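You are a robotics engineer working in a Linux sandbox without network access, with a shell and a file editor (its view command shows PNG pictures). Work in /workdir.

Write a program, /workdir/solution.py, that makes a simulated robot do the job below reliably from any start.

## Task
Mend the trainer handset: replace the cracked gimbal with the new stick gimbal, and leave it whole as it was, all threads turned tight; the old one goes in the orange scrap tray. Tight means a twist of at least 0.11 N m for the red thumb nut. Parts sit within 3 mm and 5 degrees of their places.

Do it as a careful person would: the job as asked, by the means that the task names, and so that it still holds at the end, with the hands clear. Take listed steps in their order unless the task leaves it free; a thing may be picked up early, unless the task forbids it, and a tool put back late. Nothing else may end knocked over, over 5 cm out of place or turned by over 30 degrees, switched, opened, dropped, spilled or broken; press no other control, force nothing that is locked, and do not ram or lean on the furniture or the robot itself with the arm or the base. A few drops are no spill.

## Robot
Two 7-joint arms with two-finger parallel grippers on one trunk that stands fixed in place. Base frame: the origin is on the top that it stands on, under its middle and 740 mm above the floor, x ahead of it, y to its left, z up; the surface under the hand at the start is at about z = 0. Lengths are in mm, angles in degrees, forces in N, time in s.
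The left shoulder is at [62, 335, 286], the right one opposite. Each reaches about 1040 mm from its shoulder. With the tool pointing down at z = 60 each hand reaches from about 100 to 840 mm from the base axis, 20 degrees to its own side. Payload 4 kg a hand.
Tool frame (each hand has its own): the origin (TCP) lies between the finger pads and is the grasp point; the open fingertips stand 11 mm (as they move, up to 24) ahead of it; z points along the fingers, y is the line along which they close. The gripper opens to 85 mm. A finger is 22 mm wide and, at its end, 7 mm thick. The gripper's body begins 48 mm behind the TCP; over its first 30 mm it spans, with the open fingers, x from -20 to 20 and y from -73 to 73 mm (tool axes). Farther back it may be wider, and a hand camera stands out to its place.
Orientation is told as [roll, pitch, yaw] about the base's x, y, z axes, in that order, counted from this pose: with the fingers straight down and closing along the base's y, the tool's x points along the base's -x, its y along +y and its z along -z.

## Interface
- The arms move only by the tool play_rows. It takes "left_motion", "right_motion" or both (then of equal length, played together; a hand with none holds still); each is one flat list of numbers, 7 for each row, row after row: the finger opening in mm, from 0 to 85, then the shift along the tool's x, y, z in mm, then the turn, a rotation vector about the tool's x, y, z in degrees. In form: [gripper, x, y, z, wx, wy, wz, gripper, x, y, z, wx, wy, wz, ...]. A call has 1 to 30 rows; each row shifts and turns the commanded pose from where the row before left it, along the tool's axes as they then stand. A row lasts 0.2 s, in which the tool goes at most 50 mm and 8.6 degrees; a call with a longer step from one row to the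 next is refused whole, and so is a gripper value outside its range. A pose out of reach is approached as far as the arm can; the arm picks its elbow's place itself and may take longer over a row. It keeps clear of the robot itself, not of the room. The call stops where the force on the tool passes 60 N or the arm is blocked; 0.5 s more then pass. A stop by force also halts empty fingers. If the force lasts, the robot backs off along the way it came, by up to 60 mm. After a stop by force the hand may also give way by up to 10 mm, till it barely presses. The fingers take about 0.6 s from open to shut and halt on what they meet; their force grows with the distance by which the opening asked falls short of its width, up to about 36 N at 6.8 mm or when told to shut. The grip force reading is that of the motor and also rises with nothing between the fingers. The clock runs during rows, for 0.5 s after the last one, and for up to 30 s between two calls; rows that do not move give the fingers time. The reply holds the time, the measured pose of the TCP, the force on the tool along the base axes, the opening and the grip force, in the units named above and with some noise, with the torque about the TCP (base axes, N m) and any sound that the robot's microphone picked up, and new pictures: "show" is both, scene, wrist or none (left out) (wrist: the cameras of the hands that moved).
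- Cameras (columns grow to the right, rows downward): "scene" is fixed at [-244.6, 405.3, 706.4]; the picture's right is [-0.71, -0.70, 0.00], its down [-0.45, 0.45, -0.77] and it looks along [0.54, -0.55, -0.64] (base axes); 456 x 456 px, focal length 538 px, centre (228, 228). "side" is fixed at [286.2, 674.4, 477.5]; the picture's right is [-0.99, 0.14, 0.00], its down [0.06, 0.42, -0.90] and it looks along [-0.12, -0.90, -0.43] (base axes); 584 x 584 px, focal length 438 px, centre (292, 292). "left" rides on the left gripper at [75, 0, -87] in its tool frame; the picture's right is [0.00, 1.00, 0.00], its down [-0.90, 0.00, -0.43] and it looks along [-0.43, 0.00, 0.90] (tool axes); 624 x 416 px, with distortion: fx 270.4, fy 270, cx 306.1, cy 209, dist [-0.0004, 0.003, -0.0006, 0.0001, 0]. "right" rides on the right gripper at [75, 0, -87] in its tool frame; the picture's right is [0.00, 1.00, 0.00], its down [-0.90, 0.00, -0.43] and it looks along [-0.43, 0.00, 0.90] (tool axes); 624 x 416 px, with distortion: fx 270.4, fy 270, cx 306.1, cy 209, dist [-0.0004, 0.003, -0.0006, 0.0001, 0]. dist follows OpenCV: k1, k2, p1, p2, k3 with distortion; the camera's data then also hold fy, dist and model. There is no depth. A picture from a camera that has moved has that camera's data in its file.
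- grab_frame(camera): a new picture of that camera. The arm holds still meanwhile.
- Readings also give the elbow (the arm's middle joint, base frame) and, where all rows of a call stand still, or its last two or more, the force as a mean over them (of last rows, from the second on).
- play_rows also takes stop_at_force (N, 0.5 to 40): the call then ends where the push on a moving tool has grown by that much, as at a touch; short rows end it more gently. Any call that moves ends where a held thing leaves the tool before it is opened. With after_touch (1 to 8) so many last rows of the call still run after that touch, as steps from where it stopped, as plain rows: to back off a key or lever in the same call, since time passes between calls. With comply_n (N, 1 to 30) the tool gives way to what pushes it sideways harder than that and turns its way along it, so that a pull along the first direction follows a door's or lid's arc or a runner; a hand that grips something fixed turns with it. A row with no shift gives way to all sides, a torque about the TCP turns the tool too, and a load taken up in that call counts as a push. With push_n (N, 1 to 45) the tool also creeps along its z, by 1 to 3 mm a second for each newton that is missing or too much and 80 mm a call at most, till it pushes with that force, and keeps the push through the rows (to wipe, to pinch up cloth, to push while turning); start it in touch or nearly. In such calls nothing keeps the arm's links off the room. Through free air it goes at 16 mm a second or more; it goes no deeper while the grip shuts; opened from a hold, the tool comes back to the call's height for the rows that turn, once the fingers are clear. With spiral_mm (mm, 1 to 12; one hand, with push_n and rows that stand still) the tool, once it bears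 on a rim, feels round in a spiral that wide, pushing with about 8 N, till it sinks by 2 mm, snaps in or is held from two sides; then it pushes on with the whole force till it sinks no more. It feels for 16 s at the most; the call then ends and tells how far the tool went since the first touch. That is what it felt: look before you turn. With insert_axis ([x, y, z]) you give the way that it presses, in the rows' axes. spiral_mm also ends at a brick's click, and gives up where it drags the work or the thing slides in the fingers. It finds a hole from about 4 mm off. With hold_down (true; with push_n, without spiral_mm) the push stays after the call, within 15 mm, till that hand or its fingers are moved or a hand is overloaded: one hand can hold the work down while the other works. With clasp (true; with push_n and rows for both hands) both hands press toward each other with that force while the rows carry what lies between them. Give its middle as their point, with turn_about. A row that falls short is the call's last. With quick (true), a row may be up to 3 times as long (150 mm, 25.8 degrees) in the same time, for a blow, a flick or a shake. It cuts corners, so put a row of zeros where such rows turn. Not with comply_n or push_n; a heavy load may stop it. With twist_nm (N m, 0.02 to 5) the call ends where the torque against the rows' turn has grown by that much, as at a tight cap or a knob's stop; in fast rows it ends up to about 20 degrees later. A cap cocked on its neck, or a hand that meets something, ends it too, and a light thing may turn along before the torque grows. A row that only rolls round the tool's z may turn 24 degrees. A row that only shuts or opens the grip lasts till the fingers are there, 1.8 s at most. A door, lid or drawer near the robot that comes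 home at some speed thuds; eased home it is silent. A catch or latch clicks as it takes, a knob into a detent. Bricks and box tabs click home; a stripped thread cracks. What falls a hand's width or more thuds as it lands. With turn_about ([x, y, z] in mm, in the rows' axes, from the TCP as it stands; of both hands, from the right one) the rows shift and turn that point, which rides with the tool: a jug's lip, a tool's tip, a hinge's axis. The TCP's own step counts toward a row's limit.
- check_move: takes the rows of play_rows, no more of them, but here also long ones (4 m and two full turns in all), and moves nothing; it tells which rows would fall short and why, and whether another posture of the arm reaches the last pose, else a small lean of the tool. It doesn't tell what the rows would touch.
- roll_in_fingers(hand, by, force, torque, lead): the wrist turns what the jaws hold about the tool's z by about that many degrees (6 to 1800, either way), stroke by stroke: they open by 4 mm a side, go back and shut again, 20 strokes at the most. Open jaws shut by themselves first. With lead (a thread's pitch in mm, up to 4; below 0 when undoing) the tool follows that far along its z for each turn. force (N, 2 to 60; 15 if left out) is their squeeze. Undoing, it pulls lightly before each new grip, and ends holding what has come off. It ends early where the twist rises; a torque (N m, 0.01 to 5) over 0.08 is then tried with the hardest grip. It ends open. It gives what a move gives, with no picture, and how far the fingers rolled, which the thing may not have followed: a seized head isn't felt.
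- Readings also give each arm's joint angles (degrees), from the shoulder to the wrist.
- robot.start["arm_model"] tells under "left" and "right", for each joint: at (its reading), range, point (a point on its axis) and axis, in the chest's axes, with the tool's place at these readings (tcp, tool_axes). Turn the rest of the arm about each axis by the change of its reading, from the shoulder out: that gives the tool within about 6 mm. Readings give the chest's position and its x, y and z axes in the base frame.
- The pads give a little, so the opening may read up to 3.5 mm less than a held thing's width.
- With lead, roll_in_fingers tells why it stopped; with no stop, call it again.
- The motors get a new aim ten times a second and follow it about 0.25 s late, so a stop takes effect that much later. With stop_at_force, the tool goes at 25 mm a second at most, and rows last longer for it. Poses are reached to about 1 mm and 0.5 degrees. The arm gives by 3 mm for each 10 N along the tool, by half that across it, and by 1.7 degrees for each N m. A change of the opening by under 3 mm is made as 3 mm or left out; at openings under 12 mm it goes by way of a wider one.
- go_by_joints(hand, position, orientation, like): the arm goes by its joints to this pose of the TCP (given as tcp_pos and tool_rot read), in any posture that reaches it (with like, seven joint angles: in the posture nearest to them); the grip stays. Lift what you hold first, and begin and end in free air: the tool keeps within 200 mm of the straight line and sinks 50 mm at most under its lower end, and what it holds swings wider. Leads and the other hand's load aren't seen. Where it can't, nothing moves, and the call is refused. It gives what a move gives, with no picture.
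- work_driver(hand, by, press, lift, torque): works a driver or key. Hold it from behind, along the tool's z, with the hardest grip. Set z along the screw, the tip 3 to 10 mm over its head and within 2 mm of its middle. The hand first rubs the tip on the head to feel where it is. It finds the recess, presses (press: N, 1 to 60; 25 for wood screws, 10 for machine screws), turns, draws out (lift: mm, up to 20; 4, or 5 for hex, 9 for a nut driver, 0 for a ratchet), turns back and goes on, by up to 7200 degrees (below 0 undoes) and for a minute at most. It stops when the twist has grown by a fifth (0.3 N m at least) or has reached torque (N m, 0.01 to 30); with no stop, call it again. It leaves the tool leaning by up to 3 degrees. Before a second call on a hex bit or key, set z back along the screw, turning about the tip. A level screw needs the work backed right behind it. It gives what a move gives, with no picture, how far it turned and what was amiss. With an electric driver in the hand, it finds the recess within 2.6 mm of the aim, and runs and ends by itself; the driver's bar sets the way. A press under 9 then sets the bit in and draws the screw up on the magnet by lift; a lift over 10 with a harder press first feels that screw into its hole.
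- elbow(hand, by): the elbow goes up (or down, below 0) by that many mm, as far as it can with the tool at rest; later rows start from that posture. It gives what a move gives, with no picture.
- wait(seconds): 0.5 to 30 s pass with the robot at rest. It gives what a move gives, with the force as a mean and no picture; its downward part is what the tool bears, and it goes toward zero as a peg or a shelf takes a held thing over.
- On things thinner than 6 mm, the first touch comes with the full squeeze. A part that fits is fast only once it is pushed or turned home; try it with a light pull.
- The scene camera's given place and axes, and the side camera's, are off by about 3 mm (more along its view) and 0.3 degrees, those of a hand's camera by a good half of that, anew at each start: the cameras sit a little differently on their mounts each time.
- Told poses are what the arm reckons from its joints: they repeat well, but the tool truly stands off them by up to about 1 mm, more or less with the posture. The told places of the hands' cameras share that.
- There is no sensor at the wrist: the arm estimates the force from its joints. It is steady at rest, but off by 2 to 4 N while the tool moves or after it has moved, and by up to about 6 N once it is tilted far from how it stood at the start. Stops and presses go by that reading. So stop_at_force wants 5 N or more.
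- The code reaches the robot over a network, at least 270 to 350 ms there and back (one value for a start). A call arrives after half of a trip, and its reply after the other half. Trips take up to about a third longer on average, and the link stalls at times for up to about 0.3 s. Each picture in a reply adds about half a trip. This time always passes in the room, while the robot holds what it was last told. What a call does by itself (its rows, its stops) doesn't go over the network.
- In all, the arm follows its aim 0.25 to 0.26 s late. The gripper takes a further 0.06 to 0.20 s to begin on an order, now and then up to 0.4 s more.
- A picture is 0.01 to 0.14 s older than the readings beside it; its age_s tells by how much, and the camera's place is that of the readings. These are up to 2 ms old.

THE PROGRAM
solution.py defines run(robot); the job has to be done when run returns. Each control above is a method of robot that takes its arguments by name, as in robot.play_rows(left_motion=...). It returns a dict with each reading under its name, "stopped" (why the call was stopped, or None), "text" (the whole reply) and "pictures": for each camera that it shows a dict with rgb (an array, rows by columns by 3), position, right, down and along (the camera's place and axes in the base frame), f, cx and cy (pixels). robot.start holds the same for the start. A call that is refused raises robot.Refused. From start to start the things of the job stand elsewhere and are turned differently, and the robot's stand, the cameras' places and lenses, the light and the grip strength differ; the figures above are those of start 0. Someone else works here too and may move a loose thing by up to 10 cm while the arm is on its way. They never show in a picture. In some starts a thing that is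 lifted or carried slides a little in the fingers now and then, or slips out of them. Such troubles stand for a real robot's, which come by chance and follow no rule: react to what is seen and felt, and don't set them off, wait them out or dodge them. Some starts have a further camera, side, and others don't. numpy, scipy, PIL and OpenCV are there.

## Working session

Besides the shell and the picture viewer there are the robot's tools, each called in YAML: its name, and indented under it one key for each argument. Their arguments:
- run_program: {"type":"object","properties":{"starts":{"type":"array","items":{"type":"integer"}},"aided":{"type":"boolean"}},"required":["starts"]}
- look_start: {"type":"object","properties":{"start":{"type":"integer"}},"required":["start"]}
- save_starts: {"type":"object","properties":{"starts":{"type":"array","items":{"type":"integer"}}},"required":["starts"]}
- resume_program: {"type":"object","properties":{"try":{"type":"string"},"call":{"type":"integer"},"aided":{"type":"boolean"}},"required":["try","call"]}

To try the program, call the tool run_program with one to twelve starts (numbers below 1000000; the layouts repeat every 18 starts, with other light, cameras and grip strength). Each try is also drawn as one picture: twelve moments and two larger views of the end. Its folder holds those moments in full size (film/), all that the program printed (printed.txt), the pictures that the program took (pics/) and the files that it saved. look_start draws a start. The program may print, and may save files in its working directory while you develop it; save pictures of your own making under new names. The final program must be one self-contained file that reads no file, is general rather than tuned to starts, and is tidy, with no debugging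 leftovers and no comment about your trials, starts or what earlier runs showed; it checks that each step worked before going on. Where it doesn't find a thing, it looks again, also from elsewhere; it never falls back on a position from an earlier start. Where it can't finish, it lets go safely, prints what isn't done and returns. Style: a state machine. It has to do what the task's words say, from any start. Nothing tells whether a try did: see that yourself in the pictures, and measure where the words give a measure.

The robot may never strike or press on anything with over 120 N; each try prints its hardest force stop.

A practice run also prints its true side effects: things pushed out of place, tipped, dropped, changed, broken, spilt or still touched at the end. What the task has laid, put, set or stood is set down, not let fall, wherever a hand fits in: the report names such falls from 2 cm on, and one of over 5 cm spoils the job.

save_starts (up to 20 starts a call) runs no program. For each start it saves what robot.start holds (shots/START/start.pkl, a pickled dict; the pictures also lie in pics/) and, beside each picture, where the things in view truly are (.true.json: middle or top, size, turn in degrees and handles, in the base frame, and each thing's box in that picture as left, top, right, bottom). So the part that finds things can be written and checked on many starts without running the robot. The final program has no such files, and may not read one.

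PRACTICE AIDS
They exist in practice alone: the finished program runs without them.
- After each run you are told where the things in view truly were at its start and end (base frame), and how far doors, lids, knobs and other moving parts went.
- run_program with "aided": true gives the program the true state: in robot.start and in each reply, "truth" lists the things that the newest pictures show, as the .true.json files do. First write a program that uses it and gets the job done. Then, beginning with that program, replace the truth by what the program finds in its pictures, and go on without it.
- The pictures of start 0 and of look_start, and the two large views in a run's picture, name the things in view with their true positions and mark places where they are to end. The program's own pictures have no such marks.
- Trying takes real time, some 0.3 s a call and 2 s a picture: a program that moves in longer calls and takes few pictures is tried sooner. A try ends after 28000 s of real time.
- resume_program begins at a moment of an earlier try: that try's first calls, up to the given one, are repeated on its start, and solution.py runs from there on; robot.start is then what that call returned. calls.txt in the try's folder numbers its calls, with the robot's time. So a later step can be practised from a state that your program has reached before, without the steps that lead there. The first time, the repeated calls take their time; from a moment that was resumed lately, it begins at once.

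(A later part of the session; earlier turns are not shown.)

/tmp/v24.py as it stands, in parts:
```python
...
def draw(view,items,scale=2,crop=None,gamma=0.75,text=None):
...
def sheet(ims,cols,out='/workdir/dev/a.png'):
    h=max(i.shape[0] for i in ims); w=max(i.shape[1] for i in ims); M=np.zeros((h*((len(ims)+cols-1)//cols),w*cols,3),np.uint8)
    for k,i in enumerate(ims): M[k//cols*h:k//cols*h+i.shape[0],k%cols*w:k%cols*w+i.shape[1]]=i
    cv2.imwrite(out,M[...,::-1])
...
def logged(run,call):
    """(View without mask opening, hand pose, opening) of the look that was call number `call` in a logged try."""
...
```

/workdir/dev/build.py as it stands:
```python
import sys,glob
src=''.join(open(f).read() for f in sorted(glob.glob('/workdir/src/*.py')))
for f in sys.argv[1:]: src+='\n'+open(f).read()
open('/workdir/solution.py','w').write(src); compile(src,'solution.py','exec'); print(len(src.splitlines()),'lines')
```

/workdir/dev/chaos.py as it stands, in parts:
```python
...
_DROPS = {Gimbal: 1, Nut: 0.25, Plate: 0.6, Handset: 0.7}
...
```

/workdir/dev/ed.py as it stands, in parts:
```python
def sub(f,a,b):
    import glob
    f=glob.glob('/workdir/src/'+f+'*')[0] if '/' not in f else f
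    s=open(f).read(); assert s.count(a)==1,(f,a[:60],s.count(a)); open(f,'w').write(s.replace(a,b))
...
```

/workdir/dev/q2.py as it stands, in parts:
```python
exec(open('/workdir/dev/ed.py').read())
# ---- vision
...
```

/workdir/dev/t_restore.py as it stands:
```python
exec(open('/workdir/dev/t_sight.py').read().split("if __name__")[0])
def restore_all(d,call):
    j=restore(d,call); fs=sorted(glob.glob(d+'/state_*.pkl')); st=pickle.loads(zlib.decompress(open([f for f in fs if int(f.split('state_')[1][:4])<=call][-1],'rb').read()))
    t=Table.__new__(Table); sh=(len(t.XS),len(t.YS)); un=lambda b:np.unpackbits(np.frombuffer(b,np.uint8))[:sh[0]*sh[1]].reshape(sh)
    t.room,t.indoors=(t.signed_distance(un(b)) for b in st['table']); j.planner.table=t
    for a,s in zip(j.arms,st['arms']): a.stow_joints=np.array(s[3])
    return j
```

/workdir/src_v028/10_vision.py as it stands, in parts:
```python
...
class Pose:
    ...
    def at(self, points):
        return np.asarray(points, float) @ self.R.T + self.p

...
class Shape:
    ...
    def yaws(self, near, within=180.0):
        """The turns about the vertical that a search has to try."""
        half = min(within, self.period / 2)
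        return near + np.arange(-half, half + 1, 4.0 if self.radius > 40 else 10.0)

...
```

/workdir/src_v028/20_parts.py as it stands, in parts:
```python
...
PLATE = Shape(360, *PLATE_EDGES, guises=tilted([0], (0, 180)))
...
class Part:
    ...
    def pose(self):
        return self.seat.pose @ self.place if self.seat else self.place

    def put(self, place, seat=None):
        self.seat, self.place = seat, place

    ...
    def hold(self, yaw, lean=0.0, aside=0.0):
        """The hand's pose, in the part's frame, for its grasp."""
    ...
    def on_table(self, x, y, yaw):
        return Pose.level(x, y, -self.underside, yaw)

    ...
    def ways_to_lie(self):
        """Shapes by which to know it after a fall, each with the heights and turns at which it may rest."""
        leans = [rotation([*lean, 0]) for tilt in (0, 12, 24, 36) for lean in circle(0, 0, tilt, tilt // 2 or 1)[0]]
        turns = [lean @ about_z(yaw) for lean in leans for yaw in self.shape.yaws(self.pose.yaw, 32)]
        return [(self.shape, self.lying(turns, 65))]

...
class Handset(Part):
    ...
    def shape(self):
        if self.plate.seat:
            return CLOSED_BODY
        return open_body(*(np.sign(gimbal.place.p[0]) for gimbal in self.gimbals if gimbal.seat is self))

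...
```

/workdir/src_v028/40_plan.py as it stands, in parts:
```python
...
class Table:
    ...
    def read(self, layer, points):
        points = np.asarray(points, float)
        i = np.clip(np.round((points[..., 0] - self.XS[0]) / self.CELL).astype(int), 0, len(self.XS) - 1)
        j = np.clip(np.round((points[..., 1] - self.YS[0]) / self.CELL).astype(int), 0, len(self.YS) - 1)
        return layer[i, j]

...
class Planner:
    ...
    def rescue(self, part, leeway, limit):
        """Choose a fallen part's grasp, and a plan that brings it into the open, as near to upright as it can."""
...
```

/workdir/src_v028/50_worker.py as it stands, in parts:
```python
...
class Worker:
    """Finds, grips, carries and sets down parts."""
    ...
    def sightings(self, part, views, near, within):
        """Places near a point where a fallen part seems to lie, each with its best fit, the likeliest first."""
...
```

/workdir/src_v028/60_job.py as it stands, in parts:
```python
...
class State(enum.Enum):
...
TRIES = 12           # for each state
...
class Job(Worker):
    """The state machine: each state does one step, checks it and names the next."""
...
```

run_program:
  starts: [14,0,53,48,2,6]
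  aided: true

```text
start 14: the program ran to its end; ended at 1890 s after 914 calls; force stops 0; side effects: none; picture: runs/029_start14/film.png
truly, at the start (base frame, mm): blue handset body middle [203.0, -40.0, 27.0], turned -112.0 degrees; stick gimbal middle [209.0, 9.0, 40.0], turned -112.0 degrees; stick gimbal middle [129.0, 195.0, 26.0], turned -117.0 degrees; handset faceplate middle [191.0, -34.0, 48.0], turned -112.0 degrees; red thumb nut middle [144.0, -15.0, 48.0], turned -112.0 degrees; red thumb nut middle [238.0, -54.0, 48.0], turned -112.0 degrees; cracked gimbal middle [173.0, -78.0, 40.0], turned -112.0 degrees; orange scrap tray top [374.0, -312.0, 4.0], turned 84.0 degrees; leaflet middle [480.0, 11.0, 133.0], turned -86.0 degrees; orange scrap tray middle [374.0, -312.0, 15.0], turned -96.0 degrees
truly, at the end (base frame, mm): blue handset body middle [201.0, -40.0, 27.0], turned -111.0 degrees; stick gimbal middle [206.0, 8.0, 40.0], turned -111.0 degrees; stick gimbal middle [172.0, -79.0, 40.0], turned 159.0 degrees; handset faceplate middle [189.0, -36.0, 48.0], turned -111.0 degrees; red thumb nut middle [141.0, -17.0, 48.0], turned 131.0 degrees; red thumb nut middle [236.0, -54.0, 48.0], turned 87.0 degrees; cracked gimbal middle [374.0, -316.0, 28.0], turned 180.0 degrees; orange scrap tray top [374.0, -312.0, 4.0], turned 84.0 degrees; leaflet middle [480.0, 11.0, 133.0], turned -86.0 degrees; orange scrap tray middle [374.0, -312.0, 15.0], turned -96.0 degrees
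MAKE_ROOM: d
SCRAP_OLD: d
FIT_NEW: d
DO_UP_NUTS: d
left at -133, undone to -45, 0.12 Nm stop at -117: margin 16 deg
left at 177, undone to -120, 0.12 Nm stop at -162: margin 21 deg
The handset is mended.
sim 1890 real 3224 calls 914

start 0: the program ran to its end; ended at 2205 s after 946 calls; force stops 0; side effects: none; picture: runs/029_start0/film.png
truly, at the start (base frame, mm): blue handset body middle [265.0, -69.0, 27.0], turned -40.0 degrees; stick gimbal middle [221.0, -49.0, 40.0], turned -40.0 degrees; stick gimbal middle [85.0, 73.0, 26.0], turned 155.0 degrees; handset faceplate middle [257.0, -80.0, 48.0], turned -40.0 degrees; red thumb nut middle [224.0, -118.0, 48.0], turned -40.0 degrees; red thumb nut middle [290.0, -41.0, 48.0], turned -40.0 degrees; cracked gimbal middle [292.0, -110.0, 40.0], turned -40.0 degrees; orange scrap tray top [335.0, -306.0, 4.0], turned 101.0 degrees; leaflet middle [543.0, 10.0, 133.0], turned -91.0 degrees; orange scrap tray middle [335.0, -306.0, 15.0], turned -79.0 degrees
truly, at the end (base frame, mm): blue handset body middle [265.0, -70.0, 27.0], turned -40.0 degrees; stick gimbal middle [221.0, -50.0, 40.0], turned -40.0 degrees; stick gimbal middle [292.0, -111.0, 40.0], turned -130.0 degrees; handset faceplate middle [257.0, -80.0, 48.0], turned -41.0 degrees; red thumb nut middle [223.0, -119.0, 48.0], turned 116.0 degrees; red thumb nut middle [289.0, -42.0, 48.0], turned 154.0 degrees; cracked gimbal middle [337.0, -306.0, 30.0], turned -79.0 degrees; orange scrap tray top [335.0, -306.0, 4.0], turned 101.0 degrees; leaflet middle [543.0, 10.0, 133.0], turned -91.0 degrees; orange scrap tray middle [335.0, -306.0, 15.0], turned -79.0 degrees
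UNDO_NUTS: d
SCRAP_OLD: d
SCRAP_OLD: something has slipped out of the right hand
FIT_NEW: d
left at 143, undone to -116, 0.12 Nm stop at 156: margin 13 deg
left at 171, undone to -106, 0.12 Nm stop at -166: margin 23 deg
The handset is mended.
sim 2205 real 3651 calls 946

start 53: the program ran to its end; ended at 2081 s after 965 calls; force stops 0; side effects: none; picture: runs/029_start53/film.png
truly, at the start (base frame, mm): blue handset body middle [200.0, -56.0, 27.0], turned -35.0 degrees; stick gimbal middle [154.0, -40.0, 40.0], turned -35.0 degrees; stick gimbal middle [253.0, 187.0, 26.0], turned 141.0 degrees; handset faceplate middle [192.0, -67.0, 48.0], turned -35.0 degrees; red thumb nut middle [163.0, -109.0, 48.0], turned -35.0 degrees; red thumb nut middle [221.0, -26.0, 48.0], turned -35.0 degrees; cracked gimbal middle [231.0, -94.0, 40.0], turned -35.0 degrees; orange scrap tray top [297.0, -273.0, 4.0], turned 53.0 degrees; leaflet middle [498.0, 121.0, 133.0], turned -93.0 degrees; orange scrap tray middle [297.0, -273.0, 15.0], turned -127.0 degrees
truly, at the end (base frame, mm): blue handset body middle [158.0, -35.0, 27.0], turned -9.0 degrees; stick gimbal middle [110.0, -41.0, 40.0], turned -9.0 degrees; stick gimbal middle [202.0, -56.0, 40.0], turned 81.0 degrees; handset faceplate middle [156.0, -49.0, 48.0], turned -10.0 degrees; red thumb nut middle [147.0, -99.0, 48.0], turned -132.0 degrees; red thumb nut middle [164.0, 2.0, 48.0], turned -75.0 degrees; cracked gimbal middle [298.0, -284.0, 23.0], turned 111.0 degrees; orange scrap tray top [297.0, -273.0, 4.0], turned 54.0 degrees; orange scrap tray middle [297.0, -273.0, 15.0], turned -126.0 degrees; leaflet middle [498.0, 121.0, 133.0], turned -93.0 degrees
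UNDO_NUTS: d
LIFT_PLATE: d
SCRAP_OLD: d
FIT_NEW: d
FIT_PLATE: d
left at -154, undone to -121, 0.12 Nm stop at -123: margin 31 deg
measure Setback('the handset has moved')
The handset is mended.
sim 2080 real 3266 calls 965

start 48: the program ran to its end; ended at 4237 s after 1127 calls; force stops 0; side effects: none; picture: runs/029_start48/film.png
truly, at the start (base frame, mm): blue handset body middle [289.0, 145.0, 27.0], turned -102.0 degrees; stick gimbal middle [286.0, 194.0, 40.0], turned -102.0 degrees; stick gimbal middle [167.0, 389.0, 26.0], turned 142.0 degrees; handset faceplate middle [276.0, 148.0, 48.0], turned -102.0 degrees; red thumb nut middle [226.0, 159.0, 48.0], turned -102.0 degrees; red thumb nut middle [326.0, 137.0, 48.0], turned -102.0 degrees; cracked gimbal middle [266.0, 102.0, 40.0], turned -102.0 degrees; orange scrap tray top [151.0, -130.0, 4.0], turned 97.0 degrees; leaflet middle [549.0, -20.0, 133.0], turned -103.0 degrees; orange scrap tray middle [151.0, -130.0, 15.0], turned -83.0 degrees
truly, at the end (base frame, mm): blue handset body middle [291.0, 146.0, 27.0], turned -102.0 degrees; stick gimbal middle [287.0, 195.0, 40.0], turned -101.0 degrees; stick gimbal middle [167.0, 389.0, 26.0], turned 142.0 degrees; handset faceplate middle [384.0, 172.0, 40.0], turned -142.0 degrees; red thumb nut middle [303.0, -112.0, 7.0], turned 42.0 degrees; red thumb nut middle [535.0, 445.0, 7.0], turned 117.0 degrees; cracked gimbal middle [268.0, 103.0, 40.0], turned -102.0 degrees; orange scrap tray top [151.0, -130.0, 4.0], turned 97.0 degrees
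UNDO_NUTS: d
UNDO_NUTS: something has slipped out of the right hand
LIFT_PLATE: d
LIFT_PLATE: the faceplate is nowhere to be seen
LIFT_PLATE: the faceplate is nowhere to be seen
LIFT_PLATE: the faceplate is nowhere to be seen
LIFT_PLATE: the faceplate is nowhere to be seen
LIFT_PLATE: the faceplate is nowhere to be seen
LIFT_PLATE: the faceplate is nowhere to be seen
LIFT_PLATE: the faceplate is nowhere to be seen
LIFT_PLATE: the faceplate is nowhere to be seen
LIFT_PLATE: the faceplate is nowhere to be seen
LIFT_PLATE: the faceplate is nowhere to be seen
LIFT_PLATE: the faceplate is nowhere to be seen
Not done: take the faceplate off; put the cracked gimbal in the scrap tray; fit the new gimbal; put the faceplate back; put the thumb nuts back and tighten them; leave the handset where it was; check the work
sim 4237 real 5308 calls 1127

start 2: the program ran to its end; ended at 2786 s after 1139 calls; force stops 0; side effects: none; picture: runs/029_start2/film.png
truly, at the start (base frame, mm): blue handset body middle [266.0, 287.0, 27.0], turned 136.0 degrees; stick gimbal middle [309.0, 264.0, 40.0], turned 136.0 degrees; stick gimbal middle [25.0, 217.0, 26.0], turned -86.0 degrees; handset faceplate middle [275.0, 296.0, 48.0], turned 136.0 degrees; red thumb nut middle [310.0, 333.0, 48.0], turned 136.0 degrees; red thumb nut middle [240.0, 260.0, 48.0], turned 136.0 degrees; cracked gimbal middle [241.0, 329.0, 40.0], turned 136.0 degrees; orange scrap tray top [43.0, 521.0, 4.0], turned -73.0 degrees
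truly, at the end (base frame, mm): blue handset body middle [288.0, 277.0, 27.0], turned 161.0 degrees; stick gimbal middle [337.0, 275.0, 40.0], turned 161.0 degrees; stick gimbal middle [248.0, 305.0, 40.0], turned 71.0 degrees; handset faceplate middle [292.0, 290.0, 48.0], turned 161.0 degrees; red thumb nut middle [309.0, 338.0, 48.0], turned -43.0 degrees; red thumb nut middle [276.0, 242.0, 48.0], turned -116.0 degrees; cracked gimbal middle [43.0, 520.0, 30.0], turned -28.0 degrees; orange scrap tray top [43.0, 521.0, 4.0], turned -73.0 degrees; orange scrap tray middle [43.0, 521.0, 15.0], turned 107.0 degrees
MAKE_ROOM: d
SCRAP_OLD: d
SCRAP_OLD: the cracked gimbal has moved
FIT_NEW: d
FIT_NEW: d
FIT_NEW: something has slipped out of the left hand
DO_UP_NUTS: d
PUT_BACK: something has slipped out of the right hand
left at 130, undone to -156, 0.12 Nm stop at 156: margin 26 deg
measure Setback('the handset has moved')
The handset is mended.
sim 2785 real 4106 calls 1139

start 6: the program ran to its end; ended at 2809 s after 1289 calls; force stops 0; side effects: none; picture: runs/029_start6/film.png
truly, at the start (base frame, mm): blue handset body middle [225.0, -450.0, 27.0], turned 14.0 degrees; stick gimbal middle [183.0, -474.0, 40.0], turned 14.0 degrees; stick gimbal middle [235.0, -71.0, 26.0], turned -62.0 degrees; handset faceplate middle [228.0, -463.0, 48.0], turned 14.0 degrees; red thumb nut middle [241.0, -512.0, 48.0], turned 14.0 degrees; red thumb nut middle [216.0, -413.0, 48.0], turned 14.0 degrees; cracked gimbal middle [274.0, -451.0, 40.0], turned 14.0 degrees; orange scrap tray top [481.0, -368.0, 4.0], turned 107.0 degrees; leaflet middle [479.0, -73.0, 133.0], turned -50.0 degrees; orange scrap tray middle [481.0, -368.0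, 15.0], turned -73.0 degrees
truly, at the end (base frame, mm): blue handset body middle [214.0, -455.0, 27.0], turned 27.0 degrees; stick gimbal middle [178.0, -488.0, 40.0], turned 27.0 degrees; stick gimbal middle [262.0, -446.0, 40.0], turned 117.0 degrees; handset faceplate middle [220.0, -467.0, 48.0], turned 27.0 degrees; red thumb nut middle [243.0, -512.0, 48.0], turned 48.0 degrees; red thumb nut middle [197.0, -421.0, 48.0], turned -142.0 degrees; cracked gimbal middle [481.0, -368.0, 30.0], turned -28.0 degrees; orange scrap tray top [481.0, -368.0, 4.0], turned 107.0 degrees; orange scrap tray middle [481.0, -368.0, 15.0], turned -73.0 degrees
MAKE_ROOM: d
MAKE_ROOM: d
UNDO_NUTS: d
SCRAP_OLD: d
FIT_NEW: d
FIT_PLATE: d
DO_UP_NUTS: d
DO_UP_NUTS: d
left at -15, undone to 43, 0.12 Nm stop at 21: margin 36 deg
measure Setback('there is no room to turn a thumb nut')
The handset is mended.
sim 2808 real 4142 calls 1289
```

```bash
cd /workdir; grep -n "DROP" runs/029_start48/log.txt; n=$(grep -n "DROP faceplate" runs/029_start48/log.txt | cut -d: -f1); sed -n "$n,+75p" runs/029_start48/log.txt | grep -v " \. go_b" | cut -c1-220; cat dev/v.py; cat dev/t_sight.py
```

```text
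415: 273.8 c155   DROP thumb nut at <47.6 -21.8 80.0 y-15.5>
919: 744.9 c372  DROP faceplate at <-56.9 6.4 42.0 y11.6>
 744.9 c372  DROP faceplate at <-56.9 6.4 42.0 y11.6>
 747.0 c373  . play l 4  [301.0, 221.9, 110.4] [0.0, 0.2, -176.3] F [2.0, -1.1, -0.6] M 0.02 w 0.0 j3 5 j7 -25  
 747.0 c373  !! d
 747.0 c373 recover
 748.0 c374  . play l 1  [301.0, 221.8, 110.4] [0.0, 0.2, -176.3] F [1.9, -1.1, -0.7] M 0.02 w 0.0 j3 5 j7 -25  
 749.3 c375  . play l 1  [301.0, 221.9, 110.3] [0.0, 0.2, -176.3] F [1.9, -1.1, -0.6] M 0.03 w 12.0 j3 5 j7 -25  
 750.5 c376  . play l 2  [301.6, 221.6, 150.7] [0.0, 0.3, -176.3] F [1.8, -1.6, 1.5] M -0.09 w 12.0 j3 5 j7 -27  
 750.5 c376  retrieve faceplate
 750.5 c376   find_fallen faceplate
 750.5 c376    travel left <301.2 221.8 225.0 y15.8>
 761.7 c378    . play l 1  [300.9, 221.9, 225.0] [-0.1, 0.0, 15.9] F [1.9, -0.9, -0.1] M -0.09 w 85.2 j3 -8 j7 140  
 761.7 c379    look left
 761.7 c379       TRUE handset faceplate [384.0, 172.0, 40.0] y-142.0 t17
 761.7 c379    travel left <301.2 221.8 175.0 y106.8>
 767.9 c381    look left
 767.9 c381    travel left <301.2 221.8 225.0 y-155.2>
 774.3 c383    look left
 774.3 c383    travel left <301.2 221.8 175.0 y-64.2>
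 780.5 c385    look left
 780.5 c385    spot faceplate (.,.,.,.) [301.2 221.8 -38. ] 110.00
 780.5 c385    spot -> False
 780.5 c385    search PLATE within 110 <383.0 162.8 -10.6 y58.1 t17.2> 0.38 <309.4 186.7 14.9 y-57.9 t19.9> 0.38 <382.5 162.9 -10.2 y-122.3 t17.5> 0.38
 780.5 c385    travel left <448.5 306.8 225.0 y36.6>
 809.8 c387    look left
 809.8 c387    travel left <448.5 306.8 175.0 y127.6>
 815.9 c389    look left
 815.9 c389    travel left <448.5 306.8 225.0 y-134.4>
 822.4 c391    look left
 822.4 c391    travel left <448.5 306.8 175.0 y-43.4>
 828.5 c393    look left
 828.5 c393    spot faceplate (.,.,.,.) [448.5 306.8 -38. ] 110.00
 828.5 c393    spot -> False
 828.5 c393    search PLATE within 110 <323.2 193.0 10.2 y-75.7 t18.0> 0.34 <426.8 245.7 -19.1 y63.7 t17.9> 0.33 <382.4 241.6 -6.4 y124.0 t16.7> 0.32
 828.5 c393    travel left <301.2 391.8 225.0 y54.4>
 853.2 c395    look left
 853.2 c395    travel left <301.2 391.8 175.0 y145.4>
 859.4 c397    look left
 859.4 c397    travel left <301.2 391.8 225.0 y-116.6>
 865.8 c399    look left
 865.8 c399    travel left <301.2 391.8 175.0 y-25.6>
 872.0 c401    look left
 872.0 c401    spot faceplate (.,.,.,.) [301.2 391.8 -38. ] 110.00
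 872.0 c401    spot -> False
 872.0 c401    search PLATE within 110 <305.2 326.2 93.1 y-119.1 t37.5> 0.14 <291.5 307.5 28.1 y63.1 t39.1> 0.14 <304.4 326.6 93.9 y61.8 t37.8> 0.12
 872.0 c401    spot faceplate () [154.  306.8 -38. ] 110.00
 872.0 c401    spot -> False
 872.0 c401    travel left <154.0 136.8 225.0 y15.9>
 894.5 c403    look left
 894.5 c403    travel left <154.0 136.8 175.0 y80.9>
 899.4 c405    look left
 899.4 c405    travel left <154.0 136.8 225.0 y150.9>
 904.5 c407    look left
 904.5 c407    travel left <154.0 136.8 175.0 y-144.1>
 909.3 c409    look left
 909.3 c409    spot faceplate (.,.,.,.) [154.  136.8 -38. ] 110.00
 909.3 c409    spot -> False
 909.3 c409    search PLATE within 110 <235.5 153.4 19.8 y-118.2 t31.3> 0.23 <282.7 158.1 8.4 y-102.0 t28.2> 0.20 <234.0 154.3 22.6 y61.9 t33.9> 0.18
 909.3 c409    travel left <301.2 51.8 225.0 y-9.1>
 931.6 c411    look left
import glob, pickle, sys, json, time, os
exec(''.join(open(f).read() for f in sorted(glob.glob('/workdir/src/*.py'))))
np.set_printoptions(suppress=True,precision=2,linewidth=200)
def load(run,i):
    f=glob.glob(f'/workdir/runs/{run}{"" if "start" in run else "*"}/snap_{i:03d}_*')[0]; return pickle.load(open(f,'rb'))
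def view_of(s,mount=np.zeros(6),h='left'): return View(s['pic'],s['state'][h+'_grip_width'],mount)
def pic_of(png):
    p=json.load(open(png[:-4]+'.json')); p['rgb']=cv2.imread(png)[...,::-1]; return p
def draw(view,items,scale=2,crop=None,gamma=0.75,text=None):
    im=(255*(view.image/255)**gamma); im[view.clear==0]=im[view.clear==0]*0.7+np.array([60,0,60])
    im=cv2.resize(im.clip(0,255).astype(np.uint8),None,fx=scale,fy=scale,interpolation=cv2.INTER_CUBIC)
    for shape,pose in items:
        m=match_edges(view,shape,pose,2)
        if not len(m.points): continue
        px=view.project(pose.at(m.points)); e=np.abs(np.sum((px-m.pixels)*m.normals,1))
        for p,f,d in zip(px,m.found,e):
            cv2.circle(im,tuple(np.round(((p+.5)*scale-.5)*16).astype(int)),20,(0,255,0) if f and d<1 else (255,255,0) if f else (255,0,255),-1,cv2.LINE_AA,4)
    if crop is not None:
        l,t,r,b=[int(c*scale) for c in crop]; im=np.ascontiguousarray(im[max(t,0):b,max(l,0):r])
    if text: cv2.putText(im,text,(3,14),0,.5,(255,255,0),1,cv2.LINE_AA)
    return im
def sheet(ims,cols,out='/workdir/dev/a.png'):
    h=max(i.shape[0] for i in ims); w=max(i.shape[1] for i in ims); M=np.zeros((h*((len(ims)+cols-1)//cols),w*cols,3),np.uint8)
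    for k,i in enumerate(ims): M[k//cols*h:k//cols*h+i.shape[0],k%cols*w:k%cols*w+i.shape[1]]=i
    cv2.imwrite(out,M[...,::-1])
TRUE={0:[(257,-80,-40),(85,73,155),(335,-306,-79),(543,10,-91)],1:[(193,-27,-91),(342,103,-85),(221,-295,-128),(594,-93,-97)],2:[(275,296,136),(25,217,-86),(43,521,-73),None],
3:[(191,167,-110),(148,345,12),(187,-194,-69),(531,208,-97)],4:[(186,36,-106),(262,230,-16),(190,-170,-60),(497,-7,-94)],5:[(276,11,-68),(120,96,-51),(317,-227,-93),(551,115,-86)],
6:[(228,-463,14),(235,-71,-62),(481,-368,-73),(479,-73,-50)],7:[(200,-5,-38),(258,288,158),(295,-251,-52),(553,75,-96)],8:[(278,87,-120),(247,243,105),(250,-173,-62),(578,70,-91)],
9:[(315,127,-97),(135,-22,-58),(220,-147,-94),(543,191,-91)],10:[(272,-52,-129),(177,120,65),(252,-329,-81),(548,-85,-86)],11:[(213,-148,-82),(236,53,85),(342,-347,-113),(549,60,-107)],
12:[(276,148,-102),(166,389,142),(151,-130,-83),(549,-20,-103)],13:[(302,56,-73),(382,284,-69),(186,-176,-72),(606,62,-94)],14:[(191,-34,-112),(129,195,-117),(374,-312,-96),(480,11,-86)],
15:[(198,-33,-68),(439,9,-71),(409,-120,-74),(594,58,-90)],16:[(237,4,23),(85,154,54),(255,336,39),None],17:[(192,-67,-35),(253,187,141),(297,-273,-127),(498,121,-93)]}
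def survey_views(n):
    d=glob.glob(f'/workdir/runs/01[23]_start{n}')[0]; out=[]
    for f in sorted(glob.glob(d+'/pics/*.png')):
        if '000_' in f and ('left' in f or 'right' in f) or ('scene' in f and '000_' not in f): continue
        v=View(pic_of(f),85); v.name=f.split('/')[-1][:-4]; out.append(v)
    return out
LAY=[0,1,2,3,22,5,6,7,8,9,10,11,12,13,14,15,16,17]
def logged(run,call):
    """(View without mask opening, hand pose, opening) of the look that was call number `call` in a logged try."""
    import re
    d=glob.glob(f'/workdir/runs/{run}')[0]; looks=[]; last={}; mount={}
    for line in open(d+'/log.txt'):
        m=re.match(r'\s*[\d.]+ c(\d+) +\. \w+ (\w) \d+ .*?(\[[^\]]*,[^\]]*\]) (\[[^\]]*,[^\]]*\]) F .* w ([\d.-]+)',line)
        if m: last[m[2]]=(Pose(eval(m[3]),Rotation.from_euler('xyz',eval(m[4]),degrees=True).as_matrix()),float(m[5]))
        m=re.search(r'calibrate (\[.*?\])',line)
        if m: mount[looks[-1][1]]=np.array(eval(m[1]))
        m=re.match(r'\s*[\d.]+ c(\d+) +look (\w+)\s*$',line)
        if m: looks.append((int(m[1]),m[2],*last.get(m[2][0],(None,85))))
    files=[f for f in sorted(glob.glob(d+'/pics/*.png'),key=lambda f:int(f.split('/')[-1].split('_')[0])) if '/000_' not in f]
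    k=[l[0] for l in looks].index(call); _,h,pose,w=looks[k]
    return View(pic_of(files[k]),w,mount.get(h)),pose,w
def fits_in_log(run,kind,minscore=0.3):
    import re
    out=[]; seen=set()
    for line in open(glob.glob(f'/workdir/runs/{run}')[0]+'/log.txt'):
        m=re.match(r'\s*[\d.]+ c(\d+) +fit (\w+) <([\d.-]+) ([\d.-]+) ([\d.-]+) y([\d.-]+).*score ([\d.]+)',line)
        if m and m[2]==kind and float(m[7])>minscore and m[1] not in seen: seen.add(m[1]); out.append((int(m[1]),Pose.level(*map(float,m.groups()[2:6]))))
    return out
def fit_dims(items,build,x0,spread=ON_TABLE,reaches=(4,3,2,2)):
    """items: (view, pose). Alternates pose fits and shape parameter fits."""
    x=np.array(x0,float); poses=[p for _,p in items]
    for reach in reaches:
        sh=build(x); poses=[fit([v],sh,p,spread,(reach,2)).pose for (v,_),p in zip(items,poses)]
        ms=[match_edges(v,sh,p,reach) for (v,_),p in zip(items,poses)]
        idx=[[int(np.argmin(np.abs(sh.points-q).sum(1))) for q in m.points] for m in ms]
        free=np.flatnonzero(spread); n=len(x)
        def err(y):
            s=build(y[:n]); out=[]
            for k,(m,i,p) in enumerate(zip(ms,idx,poses)):
                c=np.zeros(6); c[free]=y[n+k*len(free):n+(k+1)*len(free)]
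                out.append(edge_errors(m._replace(points=s.points[i]),p.nudged(c)))
            return np.concatenate(out+[0.05*y[n:],0.05*(y[:n]-x0)])
        r=least_squares(err,np.r_[x,np.zeros(len(items)*len(free))],loss='soft_l1',f_scale=0.5,max_nfev=8); x=r.x[:n]
    sh=build(x); fs=[fit([v],sh,p,spread) for (v,_),p in zip(items,poses)]
    print('dims',x,'rms',np.sqrt(np.mean(np.minimum(r.fun**2,4))).round(2),'scores',np.round([f.score for f in fs],2))
    return x,fs
def looks_after(run,call,n=4):
    import re
    cs=[int(m[1]) for l in open(f'/workdir/runs/{run}/log.txt') for m in [re.match(r'\s*[\d.]+ c(\d+) +look \w+\s*$',l)] if m and int(m[1])>call]
    return cs[:n]
def crop_at(v,p,r,q):
    c=v.project(np.array(p,float)[None])[0]; x=int(np.clip(c[0],r,624-r)); y=int(np.clip(c[1],q,416-q)); return (x-r,y-q,x+r,y+q)
exec(open('/workdir/dev/v.py').read())
import re,zlib
class Fake:
    def __init__(s): s.start=pickle.load(open('/workdir/shots/0/start.pkl','rb'))
def restore(d,call):
    fs=sorted(glob.glob(d+'/state_*.pkl')); later=[f for f in fs if int(f.split('state_')[1][:4])>call]
    st=pickle.loads(zlib.decompress(open(later[0] if later else fs[-1],'rb').read())); j=Job(Fake()); ps=j.planner.parts
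    for p,(pl,seat) in zip(ps,st['parts']): p.put(pl and Pose(*pl),None if seat is None else ps[seat])
    return j
def events(run):
    for f in sorted(glob.glob(f'/workdir/runs/{run}*/log.txt')):
        d=os.path.dirname(f); looks=[]; wide=[]; true={}; key=None; done=None
        for l in open(f):
            l=re.sub(r' +',' ',l.strip()); m=re.match(r'[\d.]+ c(\d+) (.*)',l)
            if not m: continue
            c,l=int(m[1]),m[2]
            if l.startswith('retrieve'): key={'handset':'blue handset body','thumb':'red thumb nut','faceplate':'handset faceplate','cracked':'cracked gimbal','new':'stick gimbal'}[l.split()[1]]
            elif l.startswith('find_fallen') and '->' not in l: looks=[]
            elif re.match(r'look \w+$',l): looks.append(c)
            elif l.startswith('TRUE'):
                t=re.match(r'TRUE (.*?) (\[.*?\]) y(\S+) t(\S+)',l); true[t[1]]=(np.array(eval(t[2])),float(t[4]))
            elif l.startswith('search') and done!=c:
                done=c
                if 'within 110' in l: wide=looks
                if key in true: yield d,c,key,true[key],(looks if len(looks)>2 or 'within 110' in l else looks+wide),'within 110' in l
                looks=[]
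def setup(d,c,key,true,calls):
    j=restore(d,c); run=os.path.basename(d)
    part={'handset faceplate':j.plate,'cracked gimbal':j.old,'stick gimbal':j.new}.get(key)
    if part is None:
        part=j.nuts[0]; j.nuts[1].put(None)
    part.put(part.on_table(*true[0][:2],0)); part.fallen=True
    return j,part,[logged(run,k)[0] for k in calls]
def verdict(part,found,true):
    mid=found.pose.at([0,0,(part.underside+part.top)/2]); e=np.linalg.norm(mid-true[0]); et=abs(found.pose.tilt-true[1])
    return f"{'ok ' if e<3 and et<12 else 'BAD'} e{e:.1f} t{found.pose.tilt:.0f}/{true[1]:.0f} s{found.score:.2f}"
if __name__=='__main__':
    for d,c,key,true,calls,wide in events(sys.argv[1]):
        if wide or not re.search(sys.argv[2],key) or not calls: continue
        j,part,views=setup(d,c,key,true,calls); t0=time.time(); middle=true[0]+[3,-2,0]
        for view,other in itertools.product(views,j.planner.others(part)):
            for solid in other.standing_over(middle[2]): view.hide(solid)
        r=j.sightings(part,views,middle,25.)
        print(os.path.basename(d),c,key[-3:],len(views),true[0],verdict(part,r[0][1],true) if r else 'none','%.0fs'%(time.time()-t0),flush=True)
```

View /workdir/runs/029_start48/film.png

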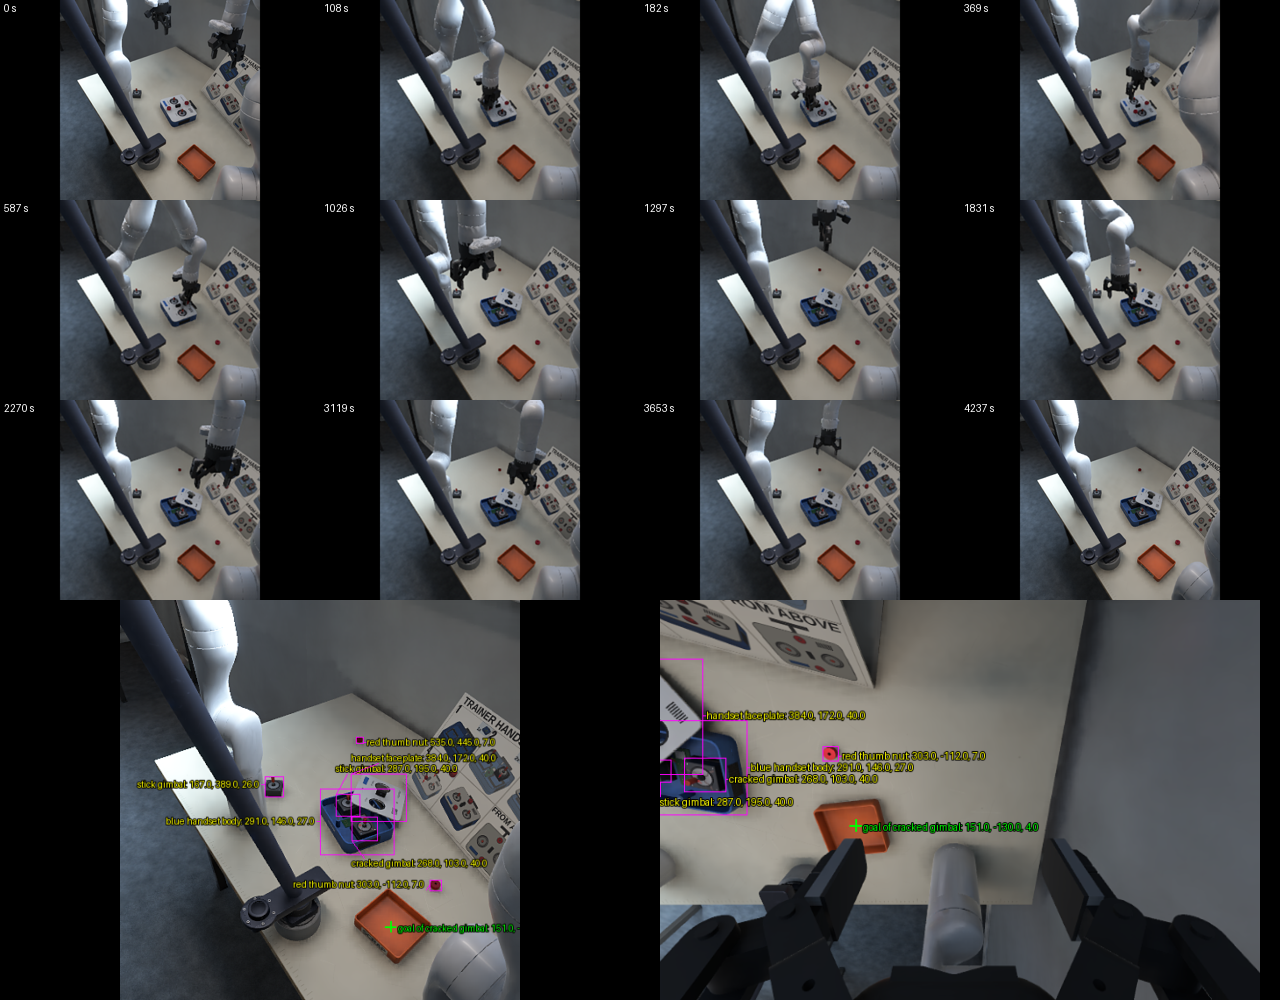

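```bash
cd /workdir; cat dev/ed.py; cat > dev/t_plate.py <<'E'
exec(open('/workdir/dev/t_restore.py').read())
d='/workdir/runs/029_start48'; j=restore_all(d,376); part=j.plate
part.put(part.on_table(301.2,221.8,-90)); part.fallen=True
for calls,near in (((379,381,383,385),[301.2,221.8,-38]),((387,389,391,393),[448.5,306.8,-38])):
    views=[logged('029_start48',k)[0] for k in calls]; t0=time.time()
    r=j.sightings(part,views,np.array(near),110.)
    for m,f in r[:3]: print(m,f.pose.yaw,f.pose.tilt,f.score,f.seen)
    print('%.0f s'%(time.time()-t0))
    if calls[0]==379:
        t0=time.time(); f=j.sightings(part,views,r[0][0],25.)[0][1]; print('close',f.pose.at([0,0,48]),f.pose.yaw,f.pose.tilt,f.score,'%.0f s'%(time.time()-t0))
        sheet([draw(v,[(PLATE,f.pose)],1) for v in views],2)
        part.put(f.pose); t0=time.time()
        for a in j.arms: a.stowed=False
        p=j.planner.rescue(part,2.5,230); print(p and (p.cost,p.arm.hand,p.hold.tilt,p.goal.p),'%.0f s'%(time.time()-t0)); part.put(part.on_table(301.2,221.8,-90))
E
python - <<'E'
exec(open('/workdir/dev/ed.py').read())
sub('20',"self.shape.yaws(self.pose.yaw, 32)]","self.shape.yaws(self.pose.yaw, 90)]")
E
python dev/t_plate.py
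```

```text
def sub(f,a,b):
    import glob
    f=glob.glob('/workdir/src/'+f+'*')[0] if '/' not in f else f
    s=open(f).read(); assert s.count(a)==1,(f,a[:60],s.count(a)); open(f,'w').write(s.replace(a,b))
def cut(f,a,b,new):
    import glob
    f=glob.glob('/workdir/src/'+f+'*')[0] if '/' not in f else f
    s=open(f).read(); i=s.index(a); j=s.index(b,i+1) if b else len(s); open(f,'w').write(s[:i]+new+s[j:])
[382.08 172.33  31.29] -143.58577059512854 17.08126905663944 0.9890350877192983 0.957983193277311
[321.23 182.97  51.22] -56.39898749769106 18.0227711076561 0.39316239316239315 1.0
[386.23 232.86  33.38] 136.01795840099686 16.411460081370752 0.3511111111111111 0.9453781512605042
16 s
close [384.52 171.81  39.41] -143.58356666853308 17.07875534603207 0.9890350877192983 7 s
(np.float64(216.30652420656696), 'left', 0.0, array([370., 385., -38.])) 2 s
[373.09 197.35  34.03] -176.29027539742395 15.75859384054597 0.39294117647058824 0.8928571428571429
16 s
```

```bash
cd /workdir; cat > dev/chaos3.py <<'E'

# ======== dev: take the plate off and on again and again, dropping it on each way
_DROPS.update({Gimbal: 0, Nut: 0, Plate: 1, Handset: 0}); TRIES = 16; _loops = [0]
_lp, _fp = Job.lift_plate, Job.fit_plate
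def _lift(self):
    _lp(self); return State.FIT_PLATE
def _fitp(self):
    _fp(self); _loops[0] += 1; _budget.clear()
    return State.LIFT_PLATE if _loops[0] < 4 and _time.time() - _S['t0'] < 2400 else State.DONE
Job.lift_plate, Job.fit_plate = _lift, _fitp
_ff = Worker.find_fallen
def _limited(self, part):
    if _time.time() - _S['t0'] > 3000: raise RuntimeError('time')
    return _ff(self, part)
Worker.find_fallen = _limited
E
python dev/build.py dev/shim.py dev/chaos.py dev/chaos3.py
```

```text
2262 lines
```

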